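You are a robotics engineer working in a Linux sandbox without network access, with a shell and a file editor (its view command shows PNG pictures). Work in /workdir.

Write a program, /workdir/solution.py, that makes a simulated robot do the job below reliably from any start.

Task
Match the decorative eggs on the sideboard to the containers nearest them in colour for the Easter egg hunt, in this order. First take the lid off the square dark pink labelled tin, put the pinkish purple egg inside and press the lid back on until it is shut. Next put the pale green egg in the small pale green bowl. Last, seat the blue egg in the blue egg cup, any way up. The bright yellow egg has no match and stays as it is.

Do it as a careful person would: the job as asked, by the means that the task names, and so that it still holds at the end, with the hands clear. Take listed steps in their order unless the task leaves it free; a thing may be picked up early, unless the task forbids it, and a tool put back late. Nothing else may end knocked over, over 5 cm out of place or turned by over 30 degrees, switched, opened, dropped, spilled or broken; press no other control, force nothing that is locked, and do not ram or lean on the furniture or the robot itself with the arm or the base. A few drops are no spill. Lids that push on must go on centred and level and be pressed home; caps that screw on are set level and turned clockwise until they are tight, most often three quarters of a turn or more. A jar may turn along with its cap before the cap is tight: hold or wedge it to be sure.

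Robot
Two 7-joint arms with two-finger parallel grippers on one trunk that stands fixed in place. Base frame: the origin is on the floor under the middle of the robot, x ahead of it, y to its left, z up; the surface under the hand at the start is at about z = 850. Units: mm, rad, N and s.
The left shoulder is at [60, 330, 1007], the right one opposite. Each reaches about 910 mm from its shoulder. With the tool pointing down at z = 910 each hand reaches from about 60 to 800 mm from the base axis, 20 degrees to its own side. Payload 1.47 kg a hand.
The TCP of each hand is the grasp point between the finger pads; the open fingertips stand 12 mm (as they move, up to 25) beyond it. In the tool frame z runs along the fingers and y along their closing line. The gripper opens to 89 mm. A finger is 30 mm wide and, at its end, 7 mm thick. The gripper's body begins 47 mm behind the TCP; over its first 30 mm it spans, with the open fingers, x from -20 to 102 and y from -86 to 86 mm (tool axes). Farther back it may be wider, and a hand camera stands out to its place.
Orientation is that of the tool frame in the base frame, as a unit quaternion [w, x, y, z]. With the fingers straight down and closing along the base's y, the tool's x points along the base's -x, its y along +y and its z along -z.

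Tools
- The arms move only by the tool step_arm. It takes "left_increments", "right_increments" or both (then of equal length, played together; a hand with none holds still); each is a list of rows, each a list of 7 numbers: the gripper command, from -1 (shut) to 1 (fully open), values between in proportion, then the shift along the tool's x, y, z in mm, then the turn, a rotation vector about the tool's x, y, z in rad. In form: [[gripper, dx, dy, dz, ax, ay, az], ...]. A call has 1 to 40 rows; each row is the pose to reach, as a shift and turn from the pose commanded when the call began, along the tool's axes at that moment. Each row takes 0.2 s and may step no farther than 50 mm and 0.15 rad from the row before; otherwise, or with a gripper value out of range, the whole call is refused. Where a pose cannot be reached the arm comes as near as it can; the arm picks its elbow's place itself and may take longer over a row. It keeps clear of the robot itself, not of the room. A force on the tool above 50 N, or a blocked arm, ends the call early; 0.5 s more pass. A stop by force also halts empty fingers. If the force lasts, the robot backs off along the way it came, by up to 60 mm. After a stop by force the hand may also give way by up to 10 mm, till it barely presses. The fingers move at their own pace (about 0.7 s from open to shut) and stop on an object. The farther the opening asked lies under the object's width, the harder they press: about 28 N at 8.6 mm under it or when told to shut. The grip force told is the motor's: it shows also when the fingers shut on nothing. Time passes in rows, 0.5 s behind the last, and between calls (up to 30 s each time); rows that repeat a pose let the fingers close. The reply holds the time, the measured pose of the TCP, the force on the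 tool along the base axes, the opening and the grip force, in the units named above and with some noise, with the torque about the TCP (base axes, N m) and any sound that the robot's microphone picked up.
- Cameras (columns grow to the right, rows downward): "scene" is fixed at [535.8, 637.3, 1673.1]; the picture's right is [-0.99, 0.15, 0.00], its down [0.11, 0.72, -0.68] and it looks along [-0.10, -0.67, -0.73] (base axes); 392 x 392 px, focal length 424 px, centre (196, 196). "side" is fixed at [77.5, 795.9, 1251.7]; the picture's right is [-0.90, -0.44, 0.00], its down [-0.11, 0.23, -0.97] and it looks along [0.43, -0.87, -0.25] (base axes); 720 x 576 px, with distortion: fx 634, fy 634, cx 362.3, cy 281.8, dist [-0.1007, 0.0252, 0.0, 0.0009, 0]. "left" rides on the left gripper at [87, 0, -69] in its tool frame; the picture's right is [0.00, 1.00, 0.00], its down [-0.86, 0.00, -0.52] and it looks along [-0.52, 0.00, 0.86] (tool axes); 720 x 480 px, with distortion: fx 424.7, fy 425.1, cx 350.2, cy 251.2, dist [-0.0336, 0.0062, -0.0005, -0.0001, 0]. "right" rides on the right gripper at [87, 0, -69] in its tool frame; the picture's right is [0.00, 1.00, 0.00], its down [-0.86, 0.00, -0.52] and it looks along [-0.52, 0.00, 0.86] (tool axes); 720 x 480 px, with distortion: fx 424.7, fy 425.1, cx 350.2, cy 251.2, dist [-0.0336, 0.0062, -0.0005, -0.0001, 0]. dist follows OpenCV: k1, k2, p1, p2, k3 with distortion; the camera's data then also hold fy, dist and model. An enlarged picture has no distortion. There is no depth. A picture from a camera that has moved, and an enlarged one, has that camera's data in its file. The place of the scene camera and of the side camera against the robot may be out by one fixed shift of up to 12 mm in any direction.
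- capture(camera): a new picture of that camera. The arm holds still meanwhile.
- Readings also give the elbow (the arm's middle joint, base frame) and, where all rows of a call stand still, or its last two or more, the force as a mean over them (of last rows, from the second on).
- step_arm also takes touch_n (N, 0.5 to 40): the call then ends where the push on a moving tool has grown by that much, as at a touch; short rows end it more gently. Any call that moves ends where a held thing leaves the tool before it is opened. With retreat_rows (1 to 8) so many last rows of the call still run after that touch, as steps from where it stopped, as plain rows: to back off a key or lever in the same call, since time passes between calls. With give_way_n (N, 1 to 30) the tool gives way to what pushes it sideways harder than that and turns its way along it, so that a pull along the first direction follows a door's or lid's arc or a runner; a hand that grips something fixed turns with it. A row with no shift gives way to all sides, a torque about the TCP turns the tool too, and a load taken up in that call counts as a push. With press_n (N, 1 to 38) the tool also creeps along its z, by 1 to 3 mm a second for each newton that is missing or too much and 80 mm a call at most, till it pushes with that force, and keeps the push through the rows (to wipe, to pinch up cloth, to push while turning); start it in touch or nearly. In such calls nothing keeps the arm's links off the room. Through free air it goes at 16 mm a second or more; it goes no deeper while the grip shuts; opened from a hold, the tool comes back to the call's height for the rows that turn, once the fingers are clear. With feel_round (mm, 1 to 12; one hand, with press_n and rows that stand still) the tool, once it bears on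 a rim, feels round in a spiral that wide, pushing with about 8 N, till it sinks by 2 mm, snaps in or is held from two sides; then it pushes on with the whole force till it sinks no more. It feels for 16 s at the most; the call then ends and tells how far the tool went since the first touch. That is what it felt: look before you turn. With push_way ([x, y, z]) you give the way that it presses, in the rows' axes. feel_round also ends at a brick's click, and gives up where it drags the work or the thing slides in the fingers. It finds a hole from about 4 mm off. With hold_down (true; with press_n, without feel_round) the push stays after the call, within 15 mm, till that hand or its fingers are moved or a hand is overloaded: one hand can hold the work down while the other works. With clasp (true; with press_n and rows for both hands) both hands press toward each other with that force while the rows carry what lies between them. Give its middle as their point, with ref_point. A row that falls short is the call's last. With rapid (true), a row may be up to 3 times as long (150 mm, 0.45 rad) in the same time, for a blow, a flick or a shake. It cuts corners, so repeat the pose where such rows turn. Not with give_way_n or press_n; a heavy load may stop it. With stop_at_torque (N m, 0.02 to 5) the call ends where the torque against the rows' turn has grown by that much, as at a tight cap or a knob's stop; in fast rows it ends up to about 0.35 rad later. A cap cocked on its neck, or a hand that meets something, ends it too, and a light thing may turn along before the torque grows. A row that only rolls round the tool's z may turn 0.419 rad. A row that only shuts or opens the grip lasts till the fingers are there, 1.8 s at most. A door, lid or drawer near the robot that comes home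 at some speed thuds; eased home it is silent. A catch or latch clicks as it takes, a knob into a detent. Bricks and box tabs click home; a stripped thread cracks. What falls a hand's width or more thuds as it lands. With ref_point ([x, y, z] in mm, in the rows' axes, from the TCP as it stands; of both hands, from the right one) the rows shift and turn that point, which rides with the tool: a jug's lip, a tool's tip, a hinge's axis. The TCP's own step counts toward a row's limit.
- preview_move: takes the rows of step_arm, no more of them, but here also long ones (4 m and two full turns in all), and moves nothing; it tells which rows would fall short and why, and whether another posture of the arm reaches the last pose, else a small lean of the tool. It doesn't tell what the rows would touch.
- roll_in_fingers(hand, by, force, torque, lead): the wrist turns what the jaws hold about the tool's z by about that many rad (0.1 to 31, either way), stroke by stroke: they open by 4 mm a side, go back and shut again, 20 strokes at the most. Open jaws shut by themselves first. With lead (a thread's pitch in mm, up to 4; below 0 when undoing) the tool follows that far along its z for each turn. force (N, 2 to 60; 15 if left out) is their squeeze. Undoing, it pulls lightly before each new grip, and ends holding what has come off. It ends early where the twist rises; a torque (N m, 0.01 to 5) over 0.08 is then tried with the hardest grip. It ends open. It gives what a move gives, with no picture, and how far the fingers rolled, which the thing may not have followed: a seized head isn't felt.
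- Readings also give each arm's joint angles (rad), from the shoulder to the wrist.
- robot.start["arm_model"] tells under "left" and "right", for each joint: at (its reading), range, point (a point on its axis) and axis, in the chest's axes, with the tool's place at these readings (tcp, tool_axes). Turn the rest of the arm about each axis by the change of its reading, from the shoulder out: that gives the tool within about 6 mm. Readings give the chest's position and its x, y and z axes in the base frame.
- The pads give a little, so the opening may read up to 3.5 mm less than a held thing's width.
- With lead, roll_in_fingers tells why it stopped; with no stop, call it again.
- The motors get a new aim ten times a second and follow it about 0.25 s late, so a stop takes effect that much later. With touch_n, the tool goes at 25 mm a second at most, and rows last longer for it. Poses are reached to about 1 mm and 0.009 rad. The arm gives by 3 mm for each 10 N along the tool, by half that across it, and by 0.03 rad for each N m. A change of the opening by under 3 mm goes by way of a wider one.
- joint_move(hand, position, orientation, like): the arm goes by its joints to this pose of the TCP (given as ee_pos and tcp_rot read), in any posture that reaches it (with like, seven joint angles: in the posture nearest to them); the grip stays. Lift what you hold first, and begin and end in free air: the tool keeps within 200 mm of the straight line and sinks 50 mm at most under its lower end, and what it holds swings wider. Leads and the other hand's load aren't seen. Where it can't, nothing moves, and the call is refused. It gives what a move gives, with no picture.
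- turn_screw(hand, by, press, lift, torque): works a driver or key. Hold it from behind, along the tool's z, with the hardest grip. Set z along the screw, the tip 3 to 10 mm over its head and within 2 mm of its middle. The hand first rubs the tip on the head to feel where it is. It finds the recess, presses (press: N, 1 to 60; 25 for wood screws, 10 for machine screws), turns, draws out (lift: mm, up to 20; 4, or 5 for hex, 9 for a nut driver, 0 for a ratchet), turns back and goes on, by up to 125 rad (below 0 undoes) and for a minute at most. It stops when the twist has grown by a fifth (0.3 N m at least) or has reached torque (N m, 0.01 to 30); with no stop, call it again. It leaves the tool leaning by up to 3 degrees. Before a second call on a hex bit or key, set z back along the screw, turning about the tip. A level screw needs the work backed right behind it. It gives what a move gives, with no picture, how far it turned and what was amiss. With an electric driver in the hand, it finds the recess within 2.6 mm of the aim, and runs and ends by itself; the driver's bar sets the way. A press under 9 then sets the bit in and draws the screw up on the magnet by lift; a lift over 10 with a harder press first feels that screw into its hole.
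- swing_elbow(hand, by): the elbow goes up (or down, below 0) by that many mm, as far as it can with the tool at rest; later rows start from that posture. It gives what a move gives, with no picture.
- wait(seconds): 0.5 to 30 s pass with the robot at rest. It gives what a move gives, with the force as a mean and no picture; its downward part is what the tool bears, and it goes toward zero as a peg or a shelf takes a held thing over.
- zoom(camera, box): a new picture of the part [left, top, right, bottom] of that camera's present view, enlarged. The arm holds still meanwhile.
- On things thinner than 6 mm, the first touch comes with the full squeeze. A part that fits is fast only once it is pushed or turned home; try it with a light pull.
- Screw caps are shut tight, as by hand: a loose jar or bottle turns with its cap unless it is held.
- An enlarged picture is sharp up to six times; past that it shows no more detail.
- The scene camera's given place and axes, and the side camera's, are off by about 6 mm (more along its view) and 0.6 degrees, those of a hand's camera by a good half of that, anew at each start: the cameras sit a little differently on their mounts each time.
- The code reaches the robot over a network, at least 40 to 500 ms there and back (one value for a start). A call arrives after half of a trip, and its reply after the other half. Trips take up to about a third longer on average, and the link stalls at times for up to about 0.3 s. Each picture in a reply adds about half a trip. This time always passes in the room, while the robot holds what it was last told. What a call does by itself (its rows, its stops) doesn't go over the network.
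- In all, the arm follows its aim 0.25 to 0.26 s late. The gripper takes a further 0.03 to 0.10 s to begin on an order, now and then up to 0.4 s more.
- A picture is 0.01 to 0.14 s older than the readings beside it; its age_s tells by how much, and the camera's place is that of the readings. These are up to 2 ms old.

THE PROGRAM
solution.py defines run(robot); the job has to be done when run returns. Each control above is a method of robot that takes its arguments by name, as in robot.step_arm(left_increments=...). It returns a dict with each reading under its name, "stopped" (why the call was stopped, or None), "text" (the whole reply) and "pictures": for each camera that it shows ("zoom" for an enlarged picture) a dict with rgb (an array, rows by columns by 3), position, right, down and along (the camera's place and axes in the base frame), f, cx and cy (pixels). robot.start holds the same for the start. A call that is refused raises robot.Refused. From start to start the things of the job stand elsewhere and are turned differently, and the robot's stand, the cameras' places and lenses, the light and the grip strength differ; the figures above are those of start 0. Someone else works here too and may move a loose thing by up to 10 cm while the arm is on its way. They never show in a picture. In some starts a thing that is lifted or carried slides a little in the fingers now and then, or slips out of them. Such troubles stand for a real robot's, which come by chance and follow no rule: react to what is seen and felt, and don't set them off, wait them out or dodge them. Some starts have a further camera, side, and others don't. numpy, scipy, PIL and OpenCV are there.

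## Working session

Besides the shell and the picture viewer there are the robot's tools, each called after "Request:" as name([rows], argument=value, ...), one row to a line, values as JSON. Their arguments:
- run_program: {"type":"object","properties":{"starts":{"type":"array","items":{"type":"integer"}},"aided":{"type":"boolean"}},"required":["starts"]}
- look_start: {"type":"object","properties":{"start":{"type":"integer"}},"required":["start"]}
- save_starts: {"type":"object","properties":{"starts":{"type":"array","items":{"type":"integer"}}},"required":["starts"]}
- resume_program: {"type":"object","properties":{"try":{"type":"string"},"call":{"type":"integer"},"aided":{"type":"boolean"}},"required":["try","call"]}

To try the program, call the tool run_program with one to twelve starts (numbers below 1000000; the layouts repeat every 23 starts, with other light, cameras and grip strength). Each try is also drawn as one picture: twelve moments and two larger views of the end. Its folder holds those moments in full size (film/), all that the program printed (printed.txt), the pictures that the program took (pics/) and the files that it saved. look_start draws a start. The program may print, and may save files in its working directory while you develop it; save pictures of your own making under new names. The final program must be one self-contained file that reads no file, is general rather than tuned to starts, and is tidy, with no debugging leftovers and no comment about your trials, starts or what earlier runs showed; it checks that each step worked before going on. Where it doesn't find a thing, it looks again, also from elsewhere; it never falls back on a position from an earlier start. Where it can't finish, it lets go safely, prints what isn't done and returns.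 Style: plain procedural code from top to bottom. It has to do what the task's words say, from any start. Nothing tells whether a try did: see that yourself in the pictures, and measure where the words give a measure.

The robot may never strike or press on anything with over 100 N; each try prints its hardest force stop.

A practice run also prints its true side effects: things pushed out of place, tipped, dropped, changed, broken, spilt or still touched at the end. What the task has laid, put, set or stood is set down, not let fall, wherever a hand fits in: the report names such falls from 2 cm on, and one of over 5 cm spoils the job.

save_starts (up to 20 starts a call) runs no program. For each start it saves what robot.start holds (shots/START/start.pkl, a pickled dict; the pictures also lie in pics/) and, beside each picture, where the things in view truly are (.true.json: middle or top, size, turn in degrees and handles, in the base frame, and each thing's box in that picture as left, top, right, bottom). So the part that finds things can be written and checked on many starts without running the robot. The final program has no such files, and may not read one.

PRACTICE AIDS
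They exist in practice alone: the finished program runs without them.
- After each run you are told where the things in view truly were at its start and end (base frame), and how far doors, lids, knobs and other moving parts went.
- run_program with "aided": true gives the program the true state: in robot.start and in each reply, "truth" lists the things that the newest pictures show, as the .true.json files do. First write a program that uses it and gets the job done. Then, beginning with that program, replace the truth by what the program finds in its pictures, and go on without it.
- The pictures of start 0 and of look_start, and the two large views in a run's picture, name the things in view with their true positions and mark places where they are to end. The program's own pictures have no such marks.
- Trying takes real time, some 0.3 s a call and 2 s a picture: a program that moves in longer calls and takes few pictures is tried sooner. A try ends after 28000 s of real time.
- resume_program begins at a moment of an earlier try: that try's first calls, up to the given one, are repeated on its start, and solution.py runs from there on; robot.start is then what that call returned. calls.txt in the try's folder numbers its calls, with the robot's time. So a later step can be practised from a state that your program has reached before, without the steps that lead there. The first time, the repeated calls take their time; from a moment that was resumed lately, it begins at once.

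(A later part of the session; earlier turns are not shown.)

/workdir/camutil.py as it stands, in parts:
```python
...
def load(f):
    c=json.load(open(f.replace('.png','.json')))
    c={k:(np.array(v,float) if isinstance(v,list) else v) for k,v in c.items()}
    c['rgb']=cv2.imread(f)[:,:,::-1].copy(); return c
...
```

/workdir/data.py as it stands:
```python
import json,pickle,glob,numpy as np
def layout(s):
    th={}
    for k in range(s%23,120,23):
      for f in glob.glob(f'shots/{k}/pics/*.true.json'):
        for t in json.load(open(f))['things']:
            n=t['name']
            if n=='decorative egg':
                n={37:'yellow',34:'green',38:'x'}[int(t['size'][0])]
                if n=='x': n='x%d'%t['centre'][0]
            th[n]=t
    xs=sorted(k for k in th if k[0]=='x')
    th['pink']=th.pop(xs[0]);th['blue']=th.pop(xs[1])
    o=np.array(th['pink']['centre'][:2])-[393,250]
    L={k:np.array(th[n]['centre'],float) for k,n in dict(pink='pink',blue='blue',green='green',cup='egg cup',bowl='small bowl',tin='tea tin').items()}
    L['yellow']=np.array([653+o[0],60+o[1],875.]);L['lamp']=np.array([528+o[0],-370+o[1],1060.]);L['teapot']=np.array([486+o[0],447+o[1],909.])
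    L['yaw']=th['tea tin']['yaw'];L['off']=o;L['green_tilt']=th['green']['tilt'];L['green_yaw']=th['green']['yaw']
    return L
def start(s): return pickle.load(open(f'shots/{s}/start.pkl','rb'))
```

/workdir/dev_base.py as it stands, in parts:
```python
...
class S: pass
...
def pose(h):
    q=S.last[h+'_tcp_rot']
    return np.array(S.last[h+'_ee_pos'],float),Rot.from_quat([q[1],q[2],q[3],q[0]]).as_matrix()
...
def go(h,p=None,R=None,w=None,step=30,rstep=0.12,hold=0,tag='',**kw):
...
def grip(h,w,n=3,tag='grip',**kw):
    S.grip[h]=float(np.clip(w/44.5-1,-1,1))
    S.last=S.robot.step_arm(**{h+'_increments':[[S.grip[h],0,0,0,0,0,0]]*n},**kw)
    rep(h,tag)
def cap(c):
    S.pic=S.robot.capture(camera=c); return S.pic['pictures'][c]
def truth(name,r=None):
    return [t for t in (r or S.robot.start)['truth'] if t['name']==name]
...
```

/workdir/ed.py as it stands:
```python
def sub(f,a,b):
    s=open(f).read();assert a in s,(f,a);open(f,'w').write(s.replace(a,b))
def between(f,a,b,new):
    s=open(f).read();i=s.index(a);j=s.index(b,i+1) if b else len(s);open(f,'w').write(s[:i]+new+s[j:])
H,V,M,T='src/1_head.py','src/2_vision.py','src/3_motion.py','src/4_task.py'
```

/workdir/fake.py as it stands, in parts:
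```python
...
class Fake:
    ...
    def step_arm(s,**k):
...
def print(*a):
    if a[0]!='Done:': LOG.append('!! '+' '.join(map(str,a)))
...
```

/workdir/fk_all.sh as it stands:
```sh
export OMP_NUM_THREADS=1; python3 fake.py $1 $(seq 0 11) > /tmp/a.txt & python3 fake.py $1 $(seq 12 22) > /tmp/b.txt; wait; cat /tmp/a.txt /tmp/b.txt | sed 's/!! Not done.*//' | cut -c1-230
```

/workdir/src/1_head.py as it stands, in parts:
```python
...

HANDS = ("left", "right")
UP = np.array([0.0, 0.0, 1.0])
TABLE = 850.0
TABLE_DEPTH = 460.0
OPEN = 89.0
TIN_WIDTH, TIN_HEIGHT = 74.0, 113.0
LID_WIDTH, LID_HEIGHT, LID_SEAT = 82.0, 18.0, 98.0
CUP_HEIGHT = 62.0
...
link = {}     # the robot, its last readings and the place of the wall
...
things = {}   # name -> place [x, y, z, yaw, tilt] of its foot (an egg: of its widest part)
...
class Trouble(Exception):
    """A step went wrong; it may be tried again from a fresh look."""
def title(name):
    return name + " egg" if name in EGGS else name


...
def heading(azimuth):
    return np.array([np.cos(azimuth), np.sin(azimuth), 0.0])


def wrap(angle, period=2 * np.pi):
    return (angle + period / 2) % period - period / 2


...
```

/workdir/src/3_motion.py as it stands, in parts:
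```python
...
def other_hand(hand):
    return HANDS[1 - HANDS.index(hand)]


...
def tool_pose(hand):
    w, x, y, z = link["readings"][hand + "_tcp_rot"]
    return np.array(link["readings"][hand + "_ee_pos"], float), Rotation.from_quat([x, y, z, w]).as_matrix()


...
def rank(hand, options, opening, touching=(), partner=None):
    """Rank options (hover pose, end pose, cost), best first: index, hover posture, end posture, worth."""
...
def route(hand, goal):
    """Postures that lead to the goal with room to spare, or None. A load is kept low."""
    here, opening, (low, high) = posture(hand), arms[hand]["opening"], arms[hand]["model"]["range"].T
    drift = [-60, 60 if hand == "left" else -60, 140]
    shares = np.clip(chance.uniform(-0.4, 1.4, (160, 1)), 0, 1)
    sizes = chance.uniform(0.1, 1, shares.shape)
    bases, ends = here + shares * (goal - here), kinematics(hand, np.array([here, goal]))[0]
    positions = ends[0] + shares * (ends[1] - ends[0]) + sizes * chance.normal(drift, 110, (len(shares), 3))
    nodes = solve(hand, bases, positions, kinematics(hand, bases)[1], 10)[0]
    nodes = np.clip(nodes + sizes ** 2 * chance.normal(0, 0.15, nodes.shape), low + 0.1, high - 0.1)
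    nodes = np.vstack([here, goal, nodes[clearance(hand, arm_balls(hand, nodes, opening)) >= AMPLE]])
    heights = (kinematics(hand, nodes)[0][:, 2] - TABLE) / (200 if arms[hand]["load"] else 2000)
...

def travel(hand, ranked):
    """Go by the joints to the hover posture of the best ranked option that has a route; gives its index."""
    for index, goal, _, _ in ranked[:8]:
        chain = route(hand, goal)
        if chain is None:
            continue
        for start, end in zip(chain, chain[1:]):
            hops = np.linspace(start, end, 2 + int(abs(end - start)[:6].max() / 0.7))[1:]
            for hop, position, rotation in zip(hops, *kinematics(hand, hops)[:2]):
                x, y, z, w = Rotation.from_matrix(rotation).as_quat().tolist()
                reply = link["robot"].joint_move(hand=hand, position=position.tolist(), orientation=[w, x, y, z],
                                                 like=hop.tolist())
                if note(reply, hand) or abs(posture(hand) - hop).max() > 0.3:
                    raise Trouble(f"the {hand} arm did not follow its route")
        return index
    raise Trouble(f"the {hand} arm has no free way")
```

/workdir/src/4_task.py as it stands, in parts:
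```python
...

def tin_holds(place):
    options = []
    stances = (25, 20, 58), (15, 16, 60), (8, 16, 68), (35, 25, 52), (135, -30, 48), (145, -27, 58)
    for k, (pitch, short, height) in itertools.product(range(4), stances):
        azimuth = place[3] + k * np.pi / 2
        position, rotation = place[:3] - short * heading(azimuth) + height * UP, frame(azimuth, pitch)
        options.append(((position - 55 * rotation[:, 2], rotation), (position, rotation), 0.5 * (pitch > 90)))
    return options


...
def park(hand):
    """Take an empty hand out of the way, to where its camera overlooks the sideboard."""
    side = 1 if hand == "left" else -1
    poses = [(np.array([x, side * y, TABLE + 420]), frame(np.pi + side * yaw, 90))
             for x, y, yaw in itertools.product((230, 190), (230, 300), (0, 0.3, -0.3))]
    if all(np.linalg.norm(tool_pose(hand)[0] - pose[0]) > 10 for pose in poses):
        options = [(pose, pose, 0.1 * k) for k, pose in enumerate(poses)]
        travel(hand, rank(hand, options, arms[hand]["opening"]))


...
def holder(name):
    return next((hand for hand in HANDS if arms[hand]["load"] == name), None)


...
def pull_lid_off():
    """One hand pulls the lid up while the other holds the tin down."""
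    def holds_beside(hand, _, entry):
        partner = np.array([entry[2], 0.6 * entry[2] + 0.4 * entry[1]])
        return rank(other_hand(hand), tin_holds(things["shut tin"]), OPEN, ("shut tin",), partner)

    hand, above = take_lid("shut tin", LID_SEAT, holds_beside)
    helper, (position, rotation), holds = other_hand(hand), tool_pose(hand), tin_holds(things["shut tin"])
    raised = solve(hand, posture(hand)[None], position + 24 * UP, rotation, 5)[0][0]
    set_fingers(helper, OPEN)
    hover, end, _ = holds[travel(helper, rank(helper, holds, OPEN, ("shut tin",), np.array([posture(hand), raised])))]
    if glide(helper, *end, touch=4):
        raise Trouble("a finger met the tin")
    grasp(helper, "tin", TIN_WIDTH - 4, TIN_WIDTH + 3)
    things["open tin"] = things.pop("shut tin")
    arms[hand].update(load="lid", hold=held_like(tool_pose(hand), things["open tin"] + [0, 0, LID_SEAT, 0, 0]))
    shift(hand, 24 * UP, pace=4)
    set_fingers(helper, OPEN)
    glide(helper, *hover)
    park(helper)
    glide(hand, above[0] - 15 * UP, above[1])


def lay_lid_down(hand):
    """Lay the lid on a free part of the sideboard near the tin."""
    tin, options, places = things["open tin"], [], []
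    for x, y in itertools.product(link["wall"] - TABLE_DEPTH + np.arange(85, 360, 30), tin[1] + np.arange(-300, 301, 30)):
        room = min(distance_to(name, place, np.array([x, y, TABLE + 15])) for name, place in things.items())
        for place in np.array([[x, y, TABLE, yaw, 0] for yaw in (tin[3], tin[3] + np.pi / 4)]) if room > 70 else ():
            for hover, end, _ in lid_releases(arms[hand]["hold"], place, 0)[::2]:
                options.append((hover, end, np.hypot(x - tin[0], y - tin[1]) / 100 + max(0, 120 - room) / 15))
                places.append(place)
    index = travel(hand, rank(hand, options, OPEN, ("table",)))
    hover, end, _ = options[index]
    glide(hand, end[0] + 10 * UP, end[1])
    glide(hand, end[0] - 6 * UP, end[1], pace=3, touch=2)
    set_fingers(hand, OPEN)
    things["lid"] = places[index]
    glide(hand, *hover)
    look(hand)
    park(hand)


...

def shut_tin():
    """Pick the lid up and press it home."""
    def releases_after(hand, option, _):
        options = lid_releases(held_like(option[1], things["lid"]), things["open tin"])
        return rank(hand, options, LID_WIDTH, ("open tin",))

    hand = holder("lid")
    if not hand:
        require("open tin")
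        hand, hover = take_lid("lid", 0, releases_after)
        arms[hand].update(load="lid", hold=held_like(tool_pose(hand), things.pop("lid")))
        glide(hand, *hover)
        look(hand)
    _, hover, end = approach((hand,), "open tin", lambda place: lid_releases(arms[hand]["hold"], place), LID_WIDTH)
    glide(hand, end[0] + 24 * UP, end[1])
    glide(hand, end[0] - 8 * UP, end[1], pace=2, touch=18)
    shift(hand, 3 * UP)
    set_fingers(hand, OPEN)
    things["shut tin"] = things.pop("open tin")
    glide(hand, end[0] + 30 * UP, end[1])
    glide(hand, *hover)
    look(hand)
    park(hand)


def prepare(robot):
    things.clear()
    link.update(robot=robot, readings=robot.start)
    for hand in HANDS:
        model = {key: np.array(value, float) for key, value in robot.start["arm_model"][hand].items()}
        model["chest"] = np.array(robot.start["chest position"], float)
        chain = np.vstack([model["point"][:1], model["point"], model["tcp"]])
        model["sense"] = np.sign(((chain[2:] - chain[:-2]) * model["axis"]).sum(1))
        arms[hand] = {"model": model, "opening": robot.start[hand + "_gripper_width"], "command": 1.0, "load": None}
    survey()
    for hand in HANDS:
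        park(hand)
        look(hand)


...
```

```bash
cd /workdir; df -h . | tail -1; python3 - <<'E'
from ed import *
sub(T,'def tin_holds(place):\n    options = []','def tin_holds(place, hand):\n    """Options to hold the tin under its lid, from the hand\'s own side rather than from the far one."""\n    options = []')
sub(T,'''        options.append(((position - 55 * rotation[:, 2], rotation), (position, rotation), 0.5 * (pitch > 90)))''','''        cost = 0.5 * (pitch > 90) + 6 * max(0, SIDES[hand] * rotation[1, 2])
        options.append(((position - 55 * rotation[:, 2], rotation), (position, rotation), cost))''')
sub(T,'''        return rank(other_hand(hand), tin_holds(things["shut tin"]), OPEN''','''        return rank(other_hand(hand), tin_holds(things["shut tin"], other_hand(hand)), OPEN''')
sub(T,'''    helper, (position, rotation), holds = other_hand(hand), tool_pose(hand), tin_holds(things["shut tin"])
''','''    helper, (position, rotation) = other_hand(hand), tool_pose(hand)
    holds = tin_holds(things["shut tin"], helper)
''')
sub(T,'''    side = 1 if hand == "left" else -1
''','''    side = SIDES[hand]
''')
sub(M,'60 if hand == "left" else -60','60 * SIDES[hand]')
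sub(H,'HANDS = ("left", "right")\n','HANDS = ("left", "right")\nSIDES = {"left": 1, "right": -1}\n')
from data import *
L={s:{k:(np.array(v).round(1).tolist()) for k,v in layout(s).items()} for s in range(23)}
open('src/layouts.txt','w').write('LAYOUTS='+repr(L)+'\n')
for f in glob.glob('shots/0/pics/*left.true.json'):
    for t in json.load(open(f))['things']: print(t)
E
cat > src/8_log.py <<'E'


# ---- development only
import pickle, time, traceback
np.set_printoptions(precision=1, suppress=True, linewidth=200)
LOGF = []
def say(*a):
    with open('log.txt', 'a') as f: print(f"{link['readings']['clock']:6.1f}", *a, file=f)
def note(reply, hand, _f=note):
    link['readings'] = reply
    ex = [l[:110] for l in reply['text'].split('\n') if not l.startswith(('left', 'right', 'clock', 'chest', 'stops so'))]
    import sys
    fr = sys._getframe(1)
    while fr.f_code.co_name in ('step',): fr = fr.f_back
    say(fr.f_code.co_name, hand[0], np.array(reply[hand + '_ee_pos']), 'F', np.array(reply[hand + '_contact_force']), 'w', reply[hand + '_gripper_width'], *ex)
    return _f(reply, hand)
class Tap:
    def __init__(s, r): s.r = r; s.start = r.start; s.Refused = r.Refused
    def __getattr__(s, n): return getattr(s.r, n)
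    def capture(s, camera):
        rep = s.r.capture(camera=camera); k = dict(rep['pictures'][camera])
        k['png'] = cv2.imencode('.png', k.pop('rgb'))[1]
        LOGF.append(dict(hand=camera, pic=k, truth=rep.get('truth'), things={n: p.copy() for n, p in things.items()}, link={a: b for a, b in link.items() if a not in ('robot', 'readings')},
                         readings={a: b for a, b in link['readings'].items() if a not in ('pictures', 'truth')},
                         arms={h: dict(arms[h]) for h in HANDS}))
        say('capture', len(LOGF) - 1, camera); link['truth'] = rep.get('truth')
        return rep
def run(robot, _f=run):
    t = time.time()
    try: _f(Tap(robot))
    finally:
        pickle.dump(LOGF, open('looks.pkl', 'wb')); print('cpu', round(time.process_time()))
E
cat > src/9_truth.py <<'E'
def absorb(truth):
    seen = set()
    for t in truth:
        c = np.array(t['centre'], float); n = t['name']; yaw = np.radians(t.get('yaw', 0))
        if n == 'tea tin': n = 'open tin' if 'open tin' in things or link.get('opened') else 'shut tin'; p = [*c[:2], 850, yaw, 0]
        elif n == 'lid' and c[2] < 880 and not holder('lid'): p = [*c[:2], 850, yaw, 0]
        elif n in ('small bowl', 'egg cup'): n = n.split()[1]; p = [*c[:2], 850, 0, 0]
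        elif n == 'decorative egg':
            n = {37: 'yellow', 34: 'green', 38: None}[int(t['size'][0])]
            if n is None:
                d = {m: np.linalg.norm(things[m][:2] - c[:2]) for m in ('pink', 'blue') if m in things}
                if not d or min(d.values()) > 100: continue
                n = min(d, key=d.get)
            lying = abs(t['tilt'] - 90) < 45
            p = [*(c - 3.5 * heading(yaw - np.pi / 2)), yaw - np.pi / 2, np.pi / 2] if lying else [*(c - 3 * UP), 0, 0]
            if holder(n) or c[2] > 880: continue
        else: continue
        p = np.array(p, float)
        if n in things and ('tin' in n or n == 'lid'): p[3] = things[n][3] + wrap(p[3] - things[n][3], np.pi / 2)
        things[n] = p; seen.add(n)
    return seen
def survey():
    tr = {t['name']: t for t in link['robot'].start['truth']}
    L = min(LAYOUTS.values(), key=lambda L: np.linalg.norm(np.subtract(L['tin'], tr['tea tin']['centre'])))
    for n in ('lamp', 'teapot', 'bowl', 'cup'): things[n] = np.array([*L[n][:2], 850, 0, 0.])
    things['shut tin'] = np.array([*L['tin'][:2], 850, np.radians(L['yaw']), 0])
    for n in ('pink', 'blue'): things[n] = np.array([L[n][0], L[n][1] - 3.5, 868, np.pi / 2, np.pi / 2])
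    things['yellow'] = np.array([*L['yellow'][:2], 871.5, 0, 0])
    things['green'] = np.array([*L['green'][:2], 869, 0, 0]) if L['green'][2] > 870 else np.array([*L['green'][:2], 866, np.radians(L['green_yaw'] - 90), np.pi / 2])
    link['wall'] = 748 + L['off'][0]
def look(hand):
    link['robot'].capture(camera=hand)
    say('  truth', [(t['name'][-3:], t['centre'], t.get('yaw'), t.get('tilt')) for t in link['truth'] if t['name'] in ('tea tin', 'lid', 'decorative egg', 'egg cup')])
    absorb(link['truth']); return set(things)
E
cat > build.sh <<'E'
cd /workdir; B="src/1_head.py src/2_vision.py src/3_motion.py src/4_task.py"
case $1 in final) cat $B;; log) cat $B src/8_log.py;; truth) cat $B src/8_log.py src/layouts.txt src/9_truth.py;; esac > solution.py
E
bash build.sh truth; python3 -c "import solution"
```

```text
/dev/vda        252G  2.0G   80G   3% /
{'name': 'tea tin', 'centre': [396.0, -119.0, 906.0], 'size': [74.0, 74.0, 113.0], 'yaw': 10.0, 'tilt': 0, 'foot_top_z': [850.0, 963.0], 'box': [32, 84, 149, 180]}
{'name': 'decorative egg', 'centre': [393.0, 250.0, 868.0], 'size': [38.0, 36.0, 50.0], 'yaw': 180.0, 'tilt': 87, 'foot_top_z': [849.0, 887.0], 'box': [423, 105, 472, 144]}
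{'name': 'decorative egg', 'centre': [633.0, -181.0, 872.0], 'size': [34.0, 32.0, 44.0], 'yaw': 47.0, 'tilt': 0, 'foot_top_z': [850.0, 894.0], 'box': [89, 292, 120, 321]}
{'name': 'small bowl', 'centre': [625.0, 211.0, 873.0], 'size': [140.0, 136.0, 46.0], 'yaw': -97.0, 'tilt': 0, 'foot_top_z': [850.0, 896.0], 'box': [344, 263, 455, 355]}
{'name': 'decorative egg', 'centre': [463.0, 150.0, 868.0], 'size': [38.0, 36.0, 50.0], 'yaw': 180.0, 'tilt': 87, 'foot_top_z': [849.0, 887.0], 'box': [329, 169, 374, 204]}
{'name': 'egg cup', 'centre': [622.0, -32.0, 881.0], 'size': [50.0, 50.0, 62.0], 'yaw': -142.0, 'tilt': 0, 'foot_top_z': [850.0, 912.0], 'box': [184, 279, 233, 335]}
{'name': 'lid', 'centre': [396.0, -119.0, 957.0], 'size': [82.0, 82.0, 18.0], 'yaw': 10.0, 'tilt': 0, 'foot_top_z': [948.0, 966.0], 'box': [-16, 103, 107, 202]}
{'name': 'table lamp switch', 'centre': [444.0, -370.0, 942.0], 'handles': [[442.0, -370.0, 942.0]], 'moves': 'slides', 'axis': [1.0, 0.0, 0.0], 'now': -0.0, 'shut_open': [0.0, 2.0]}
{'name': 'table lamp', 'centre': [528.0, -370.0, 1060.0], 'size': [260.0, 260.0, 420.0], 'yaw': -90.0, 'tilt': 0, 'foot_top_z': [850.0, 1270.0], 'handles': [[528.0, -370.0, 1067.0]], 'box': [-27, 214, -10, 281]}
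{'name': 'teapot lid', 'centre': [486.0, 447.0, 979.0], 'size': [86.0, 86.0, 40.0], 'yaw': -120.0, 'tilt': 0, 'foot_top_z': [959.0, 999.0], 'handles': [[486.0, 447.0, 995.0]], 'box': [612, 209, 705, 287]}
```

Request:
run_program(starts=[0], aided=true)

```text
start 0: the program ran to its end; ended at 129 s after 68 calls; force stops 0; side effects: tea tin/cap is still touched; picture: runs/013_start0/film.png
truly, at the start (base frame, mm): tea tin middle [396.0, -119.0, 906.0], turned 10.0 degrees; decorative egg middle [393.0, 250.0, 868.0], turned 180.0 degrees; decorative egg middle [633.0, -181.0, 872.0], turned 47.0 degrees; small bowl middle [625.0, 211.0, 873.0], turned -97.0 degrees; decorative egg middle [463.0, 150.0, 868.0], turned 180.0 degrees; egg cup middle [622.0, -32.0, 881.0], turned -142.0 degrees; lid middle [396.0, -119.0, 957.0], turned 10.0 degrees; table lamp switch middle [444.0, -370.0, 942.0], slid to -0.0 (shut 0.0, open 2.0); table lamp middle [528.0, -370.0, 1060.0], turned -90.0 degrees; teapot lid middle [486.0, 447.0, 979.0], turned -120.0 degrees
truly, at the end (base frame, mm): tea tin middle [396.0, -120.0, 907.0], turned 10.0 degrees; decorative egg middle [407.0, -116.0, 872.0], turned 138.0 degrees; decorative egg middle [633.0, -181.0, 872.0], turned 47.0 degrees; small bowl middle [625.0, 211.0, 873.0], turned -97.0 degrees; decorative egg middle [463.0, 150.0, 868.0], turned 180.0 degrees; egg cup middle [622.0, -32.0, 881.0], turned -142.0 degrees; lid middle [396.0, -120.0, 957.0], turned 10.0 degrees; table lamp switch middle [444.0, -370.0, 942.0], slid to -0.0 (shut 0.0, open 2.0); table lamp middle [528.0, -370.0, 1060.0], turned -90.0 degrees; decorative egg middle [653.0, 60.0, 875.0], turned 180.0 degrees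; top right sideboard drawer middle [455.0, 40.0, 669.0], slid to 0.0 (shut 0.0, open 338.0)
truly, parts that move: table lamp switch slides from 0 (shut) to 2 (open) mm: -0 at the start, -0 to -0 on the way, -0 at the end; top right sideboard drawer slides from 0 (shut) to 338 (open) mm: 0 at the start, 0 to 0 on the way, 0 at the end; top left sideboard drawer slides from 0 (shut) to 338 (open) mm: 0 at the start, 0 to 0 on the way, 0 at the end
Done: take the lid off the tin
Done: put the pink egg in the tin
Trying to press the lid back on: the left hand fell short of its aim
Not done: press the lid back on; put the green egg in the bowl; seat the blue egg in the egg cup
cpu 10
```

```bash
cd /workdir; ls runs/013_start0; grep -v truth runs/013_start0/log.txt | cut -c1-190 | grep -v travel
```

```text
calls.txt
film
film.png
log.txt
looks.pkl
pics
printed.txt
solution.py
   1.4 capture 0 left
   4.0 capture 1 right
  13.7 capture 2 right
  15.7 glide r [ 394.8 -120.   991.9] F [ 0.9 -0.1 -0.5] w 88.3
  17.7 glide r [ 397.3 -118.4  965.7] F [ 0.9 -0.1 -0.8] w 88.3
  19.3 set_fingers r [ 397.5 -118.2  966. ] F [-0.3  1.2  0.8] w 81.6
  20.6 set_fingers l [ 229.9  230.2 1270.1] F [-0.5  0.5 -0.2] w 88.8
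  30.3 glide l [ 392.2 -102.5  918.7] F [-0.5  0.3 -0.1] w 88.8
  31.9 set_fingers l [ 393.8 -102.2  918.8] F [ 2.5 -1.9  0.1] w 73.6
  34.9 glide r [ 396.4 -118.2  990.1] F [ 0.5 -0.8 -0.3] w 81.6 heard: pop
  36.5 set_fingers l [ 392.6 -102.2  918.9] F [ 0.2 -0.7  0.1] w 88.7
  38.3 glide l [384.  -49.4 925.1] F [-0.4  0.2  0.9] w 88.7
  46.1 glide r [ 396.2 -119.  1014. ] F [-0.7  0.4 -0.8] w 81.6
  50.9 glide r [373.   31.4 877.9] F [0.8 0.8 0.3] w 81.6
  53.2 glide r [372.7  32.9 867.9] F [-0.9 -0.7  0.7] w 81.6 stopped in row 7 (right hand): the force on the tool changed by as much as was asked; the commanded pose now l
  54.8 set_fingers r [372.7  32.9 867.9] F [-0.3  0.   0.2] w 88.7
  56.6 glide r [373.2  32.4 918. ] F [-0.7 -0.2  0. ] w 88.7
  56.6 capture 3 right
  69.4 set_fingers l [ 229.9  230.2 1270.1] F [0.6 0.9 0.1] w 60.9
  72.8 capture 4 left
  74.8 glide l [392.9 247.6 927.3] F [ 0.  -0.2  0.4] w 60.9
  77.5 glide l [392.6 246.6 885.2] F [ 0.5 -0.1  0.2] w 60.9
  79.5 set_fingers l [392.6 246.6 885.2] F [0.5 0.4 0.8] w 37.6
  81.6 glide l [393.5 245.6 970.5] F [ 0.8  0.7 -0.5] w 37.6
  81.6 capture 5 left
  86.1 capture 6 left
  88.9 glide l [ 396.3 -119.3  997.4] F [0.1 0.2 0.2] w 37.6
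  94.0 glide l [ 395.7 -119.2  947.6] F [0.6 0.3 0.8] w 37.6
  95.6 set_fingers l [ 395.9 -119.3  947.8] F [-0.4 -0.6 -0.1] w 43.0
  97.8 glide l [ 395.8 -118.7 1031.8] F [-0.5  0.5  0.8] w 43.0
  97.8 capture 7 left
 106.0 set_fingers l [ 229.5  229.8 1270.2] F [ 0.3  0.8 -0.1] w 88.6
 109.3 capture 8 left
 111.3 glide l [373.2  31.5 896. ] F [0.6 1.1 0.2] w 88.6
 113.4 glide l [373.3  32.1 866.8] F [-0.6  0.4  0.6] w 88.6
 115.0 set_fingers l [373.2  32.1 866.8] F [ 0.3  0.3 -0.7] w 81.6
 116.9 glide l [371.9  32.7 931.5] F [-0.7  0.6 -0.4] w 81.6
 116.9 capture 9 left
 120.5 capture 10 left
 122.3 glide l [ 396.6 -119.3  988.7] F [-0.1  0.4  0.1] w 81.6
 128.4 glide l [ 396.1 -120.2  964.7] F [-1.3  4.2 11.6] w 81.6 heard: snap
```

View /workdir/runs/013_start0/film.png

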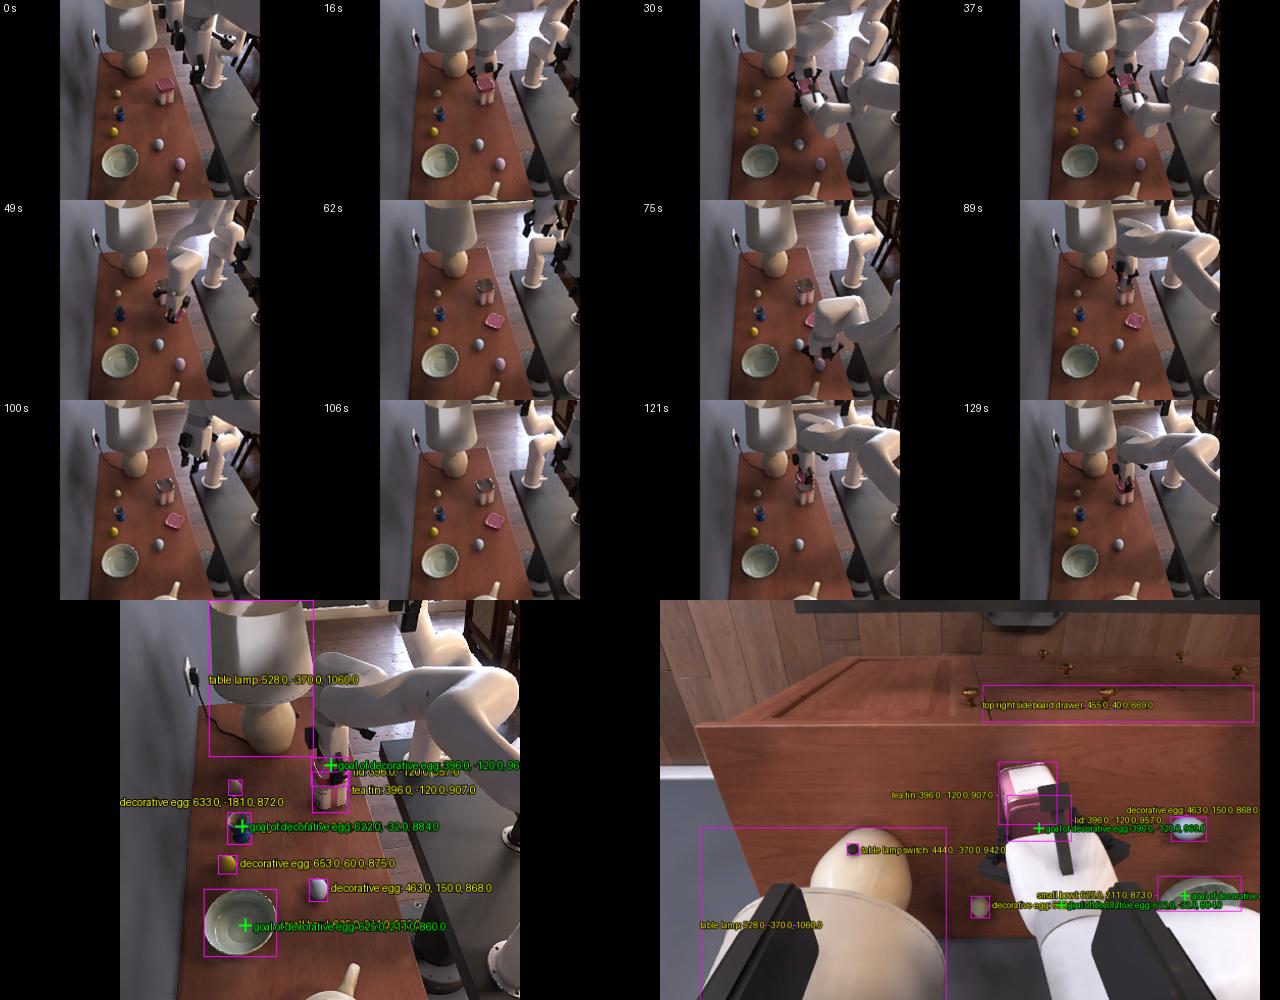

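```bash
cd /workdir; tail -4 runs/013_start0/calls.txt | cut -c1-150; grep stopped runs/013_start0/log.txt | cut -c80-; cat > exp.py <<'E'
def run(robot):
    S.robot=robot;S.last=robot.start;S.grip={'left':67/44.5-1};U=np.array([0,0,1.]);h='left'
    import builtins;global print
    P=builtins.print;print=lambda*a:None
    p0,R0=pose(h)
    def tin():
        cap('side');t=truth('tea tin',S.pic)[0];return np.array(t['centre'],float),t['yaw']
    for dx,dy,yaw in[(1.5,0,0),(2.5,0,0),(0,2.5,0),(0,-3.5,0),(-3.5,0,0),(5,0,0),(2,2,0),(0,0,3),(0,0,-6),(1.5,1.5,4)]:
        c,y=tin();R=Rot.from_euler('z',yaw+y-10,degrees=True).as_matrix()@R0
        p=c*[1,1,0]+R0[:,0]*dx+R0[:,1]*dy
        go(h,p+U*988,R,hold=2);go(h,p+U*984,R,hold=2);a=pose(h)[0]
        go(h,p+U*967.5,R,step=1,touch_n=5);b=pose(h)[0]
        P((dx,dy,yaw),'real',(R0.T@(a-c))[:2],'z',b[2].round(1),'F',S.last[h+'_contact_force'],'T',S.last[h+'_ft_torque'],S.last['stopped'] and 'stop',end=' ')
        go(h,b+U*24,step=4);c2,y2=tin();P('tin moved',(R0.T@(c2-c)),y2-y)
    P(S.last['text'][-300:])
E
cat dev_base.py exp.py > solution.py
```

```text
65 120.5 s joint_move
66 120.8 s capture
67 122.3 s step_arm
68 128.4 s step_arm
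right hand): the force on the tool changed by as much as was asked; the commanded pose now l
```

Request:
resume_program(try="runs/013_start0", call=67, aided=true)

```text
start 0: the program ran to its end; ended at 204 s after 60 calls; force stops 0; side effects: tea tin/cap is still touched; picture: runs/014_start0/film.png
truly, at the start (base frame, mm): tea tin middle [396.0, -119.0, 906.0], turned 10.0 degrees; decorative egg middle [393.0, 250.0, 868.0], turned 180.0 degrees; decorative egg middle [633.0, -181.0, 872.0], turned 47.0 degrees; small bowl middle [625.0, 211.0, 873.0], turned -97.0 degrees; decorative egg middle [463.0, 150.0, 868.0], turned 180.0 degrees; egg cup middle [622.0, -32.0, 881.0], turned -142.0 degrees; lid middle [396.0, -119.0, 957.0], turned 10.0 degrees; table lamp switch middle [444.0, -370.0, 942.0], slid to -0.0 (shut 0.0, open 2.0); table lamp middle [528.0, -370.0, 1060.0], turned -90.0 degrees; teapot lid middle [486.0, 447.0, 979.0], turned -120.0 degrees
truly, at the end (base frame, mm): tea tin middle [395.0, -120.0, 906.0], turned 10.0 degrees; decorative egg middle [408.0, -115.0, 872.0], turned 140.0 degrees; decorative egg middle [633.0, -181.0, 872.0], turned 47.0 degrees; small bowl middle [625.0, 211.0, 873.0], turned -97.0 degrees; decorative egg middle [463.0, 150.0, 868.0], turned 180.0 degrees; egg cup middle [622.0, -32.0, 881.0], turned -142.0 degrees; lid middle [395.0, -118.0, 995.0], turned 14.0 degrees; table lamp switch middle [444.0, -370.0, 942.0], slid to -0.0 (shut 0.0, open 2.0); table lamp middle [528.0, -370.0, 1060.0], turned -90.0 degrees; decorative egg middle [653.0, 60.0, 875.0], turned 180.0 degrees; top right sideboard drawer middle [455.0, 40.0, 669.0], slid to 0.0 (shut 0.0, open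 338.0)
truly, parts that move: table lamp switch slides from 0 (shut) to 2 (open) mm: -0 at the start, -0 to -0 on the way, -0 at the end; top right sideboard drawer slides from 0 (shut) to 338 (open) mm: 0 at the start, 0 to 0 on the way, 0 at the end; top left sideboard drawer slides from 0 (shut) to 338 (open) mm: 0 at the start, 0 to 0 on the way, 0 at the end
(1.5, 0, 0) real [ 0.83 -0.43] z 966.6 F [0.8, 0.3, 0.0] T [0.0, 0.0, -0.03] None tin moved [0.98 0.18 0.  ] 0.0
(2.5, 0, 0) real [ 3.33 -0.19] z 979.9 F [-0.4, -0.8, 0.2] T [0.0, -0.02, -0.01] stop tin moved [0. 0. 0.] 0.0
(0, 2.5, 0) real [-0.01  1.45] z 979.5 F [-0.1, 1.0, 1.5] T [-0.05, -0.05, 0.01] stop tin moved [0. 0. 0.] 0.0
(0, -3.5, 0) real [-0.45 -3.5 ] z 980.5 F [0.9, -0.1, 1.1] T [0.04, -0.01, 0.02] stop tin moved [0. 0. 0.] 0.0
(-3.5, 0, 0) real [-3.39  0.44] z 980.3 F [0.3, 0.3, 1.5] T [0.03, 0.03, -0.02] stop tin moved [0. 0. 0.] 0.0
(5, 0, 0) real [5.41 0.08] z 980.0 F [-0.1, 0.2, 0.7] T [0.06, -0.04, 0.01] stop tin moved [0. 0. 0.] 0.0
(2, 2, 0) real [2.3  1.05] z 979.9 F [-0.2, 0.3, 0.7] T [0.03, -0.01, -0.01] stop tin moved [0. 0. 0.] 0.0
(0, 0, 3) real [-0.64 -0.18] z 980.2 F [0.1, 0.5, 0.6] T [0.04, 0.02, 0.0] stop tin moved [0. 0. 0.] 0.0
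(0, 0, -6) real [-0.19 -0.41] z 980.4 F [0.4, 0.6, 1.6] T [0.01, -0.03, 0.02] stop tin moved [0. 0. 0.] 0.0
(1.5, 1.5, 4) real [1.57 1.12] z 979.8 F [1.0, 0.5, 0.9] T [0.03, -0.01, -0.03] stop tin moved [0. 0. 0.] 0.0
.3
right_grasp_force: 0.1
right_joint angles: [1.906, -0.853, -0.396, 1.614, -0.401, 2.299, -1.778]
right_elbow: [139.5, -502.3, 1236.3]
left joints allow a turn about the tool's z of: [1.222, -5.061]
chest position: [0.1, -0.2, 1007.0]
chest axes: [[1.0, 0.0, 0.0], [0.0, 1.0, 0.0], [0.0, 0.0, 1.0]]
```

```bash
cd /workdir; cat > exp.py <<'E'
def run(robot):
    S.robot=robot;S.last=robot.start;S.grip={'left':67/44.5-1};U=np.array([0,0,1.]);h='left'
    import builtins;global print
    P=builtins.print;print=lambda*a:None
    p0,R0=pose(h)
    def tin():
        cap('side');t=truth('tea tin',S.pic)[0];return np.array(t['centre'],float),t['yaw']
    for dx,dy,yaw in[(2.5,0,0),(0,-3.5,0),(-2.5,2.5,0),(0,0,2),(2,0,-2),(0,0,4),(4.5,0,0),(-2,-2,3)]:
        c,y=tin();R=Rot.from_euler('z',yaw+y-10,degrees=True).as_matrix()@R0
        p=c*[1,1,0]+R0[:,0]*dx+R0[:,1]*dy
        go(h,p+U*988,R,hold=2);go(h,p+U*982,R,hold=2);a=pose(h)[0];t=S.last['clock']
        grip(h,67,press_n=6,feel_round=5);b=pose(h)[0]
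        P((dx,dy,yaw),'real',(R0.T@(a-c))[:2],'end',(R0.T@(b-c))[:2],'z',b[2].round(1),'t',round(S.last['clock']-t),'F',S.last[h+'_contact_force'],[l for l in S.last['text'].split('\n') if not l.startswith(('left','right','clock','chest'))],end=' ')
        go(h,b*[1,1,0]+U*990,step=4);c2,y2=tin();P('tin moved',(R0.T@(c2-c)),y2-y)
        if c2[2]>910: break
E
cat dev_base.py exp.py > solution.py
```

```text
(no output)
```

Request:
resume_program(try="runs/013_start0", call=67, aided=true)

```text
start 0: the program ran to its end; ended at 291 s after 48 calls; force stops 0; side effects: tea tin/cap is still touched; picture: runs/015_start0/film.png
truly, at the start (base frame, mm): tea tin middle [396.0, -119.0, 906.0], turned 10.0 degrees; decorative egg middle [393.0, 250.0, 868.0], turned 180.0 degrees; decorative egg middle [633.0, -181.0, 872.0], turned 47.0 degrees; small bowl middle [625.0, 211.0, 873.0], turned -97.0 degrees; decorative egg middle [463.0, 150.0, 868.0], turned 180.0 degrees; egg cup middle [622.0, -32.0, 881.0], turned -142.0 degrees; lid middle [396.0, -119.0, 957.0], turned 10.0 degrees; table lamp switch middle [444.0, -370.0, 942.0], slid to -0.0 (shut 0.0, open 2.0); table lamp middle [528.0, -370.0, 1060.0], turned -90.0 degrees; teapot lid middle [486.0, 447.0, 979.0], turned -120.0 degrees
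truly, at the end (base frame, mm): tea tin middle [402.0, -134.0, 906.0], turned 20.0 degrees; decorative egg middle [418.0, -133.0, 873.0], turned -164.0 degrees; decorative egg middle [633.0, -181.0, 872.0], turned 47.0 degrees; small bowl middle [625.0, 211.0, 873.0], turned -97.0 degrees; decorative egg middle [463.0, 150.0, 868.0], turned 180.0 degrees; egg cup middle [622.0, -32.0, 881.0], turned -142.0 degrees; lid middle [404.0, -135.0, 980.0], turned 22.0 degrees; table lamp switch middle [444.0, -370.0, 942.0], slid to -0.0 (shut 0.0, open 2.0); table lamp middle [528.0, -370.0, 1060.0], turned -90.0 degrees; decorative egg middle [653.0, 60.0, 875.0], turned 180.0 degrees; top right sideboard drawer middle [455.0, 40.0, 669.0], slid to 0.0 (shut 0.0, open 338.0)
truly, parts that move: table lamp switch slides from 0 (shut) to 2 (open) mm: -0 at the start, -0 to -0 on the way, -0 at the end; top right sideboard drawer slides from 0 (shut) to 338 (open) mm: 0 at the start, 0 to 0 on the way, 0 at the end
(2.5, 0, 0) real [ 2.94 -0.86] end [-2.41  2.87] z 977.5 t 17 F [-0.9, 1.4, 5.8] ['the left tool went since the first touch: [4.4, 4.4, -2.6]'] tin moved [-0.53  2.95 -0.01] 2.0
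(0, -3.5, 0) real [ 0.06 -4.12] end [-4.65 -2.21] z 978.8 t 17 F [-1.3, 2.4, 6.0] ['the left tool went since the first touch: [4.2, 3.0, -2.6]'] tin moved [ 0.53 -2.95  0.01] -1.0
(-2.5, 2.5, 0) real [-2.29  2.27] end [-3.98 -3.1 ] z 978.9 t 18 F [0.5, 2.1, 5.2] ['the left tool went since the first touch: [2.5, -4.3, -0.3]'] tin moved [ 2.67 -3.59  0.01] 1.0
(0, 0, 2) real [ 0.48 -0.79] end [ 5.07 -0.45] z 966.2 t 6 F [0.5, -0.8, 1.7] ['the left tool went since the first touch: [-4.7, -0.3, -13.0]', 'stopped in row 3 (left hand): it sank and bears again, or is held from two sides; the commanded pose is now the measured one'] tin moved [ 4.11 -0.28  0.01] 3.0
(2, 0, -2) real [1.79 0.46] end [-3.66 -0.48] z 966.0 t 19 F [-1.7, 0.4, 5.0] ['the left tool went since the first touch: [5.3, 0.6, 0.1]'] tin moved [-4.11  0.28 -0.01] 0.0
(0, 0, 4) real [0.06 0.45] end [ 1.2  -4.82] z 979.5 t 18 F [1.9, 1.5, 5.5] ['the left tool went since the first touch: [-0.4, -5.2, 0.1]'] tin moved [ 1.58 -8.86  0.02] 2.0
(4.5, 0, 0) real [ 4.68 -0.96] end [ 5.   -6.78] z 977.5 t 18 F [-1.8, 3.3, 7.2] ['the left tool went since the first touch: [0.0, -5.4, -2.3]'] tin moved [-0.11 -5.1   0.01] 3.0
(-2, -2, 3) real [-1.95 -1.94] end [-7.79 -0.53] z 978.9 t 17 F [-0.9, -1.0, 5.5] ['the left tool went since the first touch: [5.4, 2.8, -1.8]'] tin moved [-7.59  2.71 -0.02] 0.0
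```

```bash
cd /workdir
python3 - <<'E'
from ed import *
between(M,'def note(','def travel(','''def note(reply, hand, aim):
    """Keep a move's readings and the pose now commanded; notice a load that has left the fingers."""
    link["readings"] = reply
    arms[hand]["aim"] = tool_pose(hand) if reply["stopped"] else aim
    for each in HANDS:
        load = arms[each]["load"]
        if load and reply[each + "_gripper_width"] < arms[each]["opening"] - 6:
            arms[each]["load"] = None
            raise Trouble(f"the {title(load)} has slipped out of the fingers")
    return reply["stopped"]


def step(hand, rows, aim, **options):
    rows = [[arms[hand]["command"], *map(float, row)] for row in rows]
    return note(link["robot"].step_arm(**{hand + "_increments": rows}, **options), hand, aim)


def set_fingers(hand, opening):
    """Ask for an opening; gives the opening that the fingers reach."""
    arms[hand]["load"], arms[hand]["command"] = None, float(np.clip(2 * opening / OPEN - 1, -1, 1))
    step(hand, np.zeros((3, 6)), arms[hand]["aim"])
    arms[hand]["opening"] = link["readings"][hand + "_gripper_width"]
    return arms[hand]["opening"]


def burden(hand):
    """The weight that a hand bears."""
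    step(hand, np.zeros((8, 6)), arms[hand]["aim"])
    return -link["readings"][hand + "_contact_force"][2]


def glide(hand, position, rotation, pace=25.0, touch=None):
    """Move straight to a pose, easing in and out. Gives True where a touch ended the move early."""
    here, axes = arms[hand]["aim"]
    move = np.concatenate([axes.T @ (position - here), Rotation.from_matrix(axes.T @ rotation).as_rotvec()])
    count = int(np.clip(1.6 * max(np.linalg.norm(move[:3]) / pace, np.linalg.norm(move[3:]) / 0.12) + 1, 2, 38))
    shares = 0.5 - 0.5 * np.cos(np.pi * np.minimum(np.arange(1, count + 2) / count, 1))
    if step(hand, shares[:, None] * move, (position, rotation), **({"touch_n": touch} if touch else {})):
        if touch:
            return True
        raise Trouble(f"the {hand} hand was stopped on its way")
    if np.linalg.norm(tool_pose(hand)[0] - position) > 5 + 0.4 * (touch or 0):
        raise Trouble(f"the {hand} hand fell short of its aim")
    return False


def shift(hand, offset, **options):
    position, rotation = arms[hand]["aim"]
    return glide(hand, position + offset, rotation, **options)


''')
sub(M,"if note(reply, hand) or","if note(reply, hand, (position, rotation)) or")
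sub(T,'"command": 1.0, "load": None}','"command": 1.0, "load": None,\n                      "aim": tool_pose(hand)}')
between(T,'''    glide(hand, end[0] + 24 * UP, end[1])
    glide(hand, end[0] - 8''','''    set_fingers(hand, OPEN)
    things["shut tin"]''','''    press_lid(hand, *end)
''')
sub(T,'def shut_tin():','''def press_lid(hand, seated, rotation):
    """Feel for where the lid slips over the rim, press it home and try it with a light pull."""
    rings = [radius * heading(angle) for radius, count in ((0, 1), (1.6, 6), (3.0, 10))
             for angle in np.arange(count) * 2 * np.pi / count]
    for offset in rings:
        glide(hand, seated + offset + 21 * UP, rotation, pace=10)
        glide(hand, seated + offset + 5 * UP, rotation, pace=3, touch=3)
        if tool_pose(hand)[0][2] < seated[2] + 8:
            break
    else:
        shift(hand, 30 * UP)
        raise Trouble("the lid does not go over the rim")
    for force in (18, 30):
        shift(hand, -20 * UP, pace=2, touch=force)
        position = tool_pose(hand)[0]
        glide(hand, position + 4 * UP, rotation, pace=2)
        if burden(hand) > TIN_WEIGHT / 2:
            shift(hand, -10 * UP, pace=1.5, touch=8)
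            return
    shift(hand, 40 * UP)
    raise Trouble("the lid does not catch")


def shut_tin():''')
sub(H,'LID_WIDTH, LID_HEIGHT','TIN_WEIGHT = 2.7\nLID_WIDTH, LID_HEIGHT')
sub('src/8_log.py','def note(reply, hand, _f','def note(reply, hand, aim, _f');sub('src/8_log.py','_f(reply, hand)','_f(reply, hand, aim)')
sub('src/8_log.py',"l[:110]","l[:200].replace('the force on the tool changed by as much as was asked','touch')")
sub('src/8_log.py',"'F', np.array","'e', np.array(reply[hand + '_ee_pos']) - aim[0], 'F', np.array")
E
bash build.sh truth; python3 -c "import solution"
```

```text
(no output)
```

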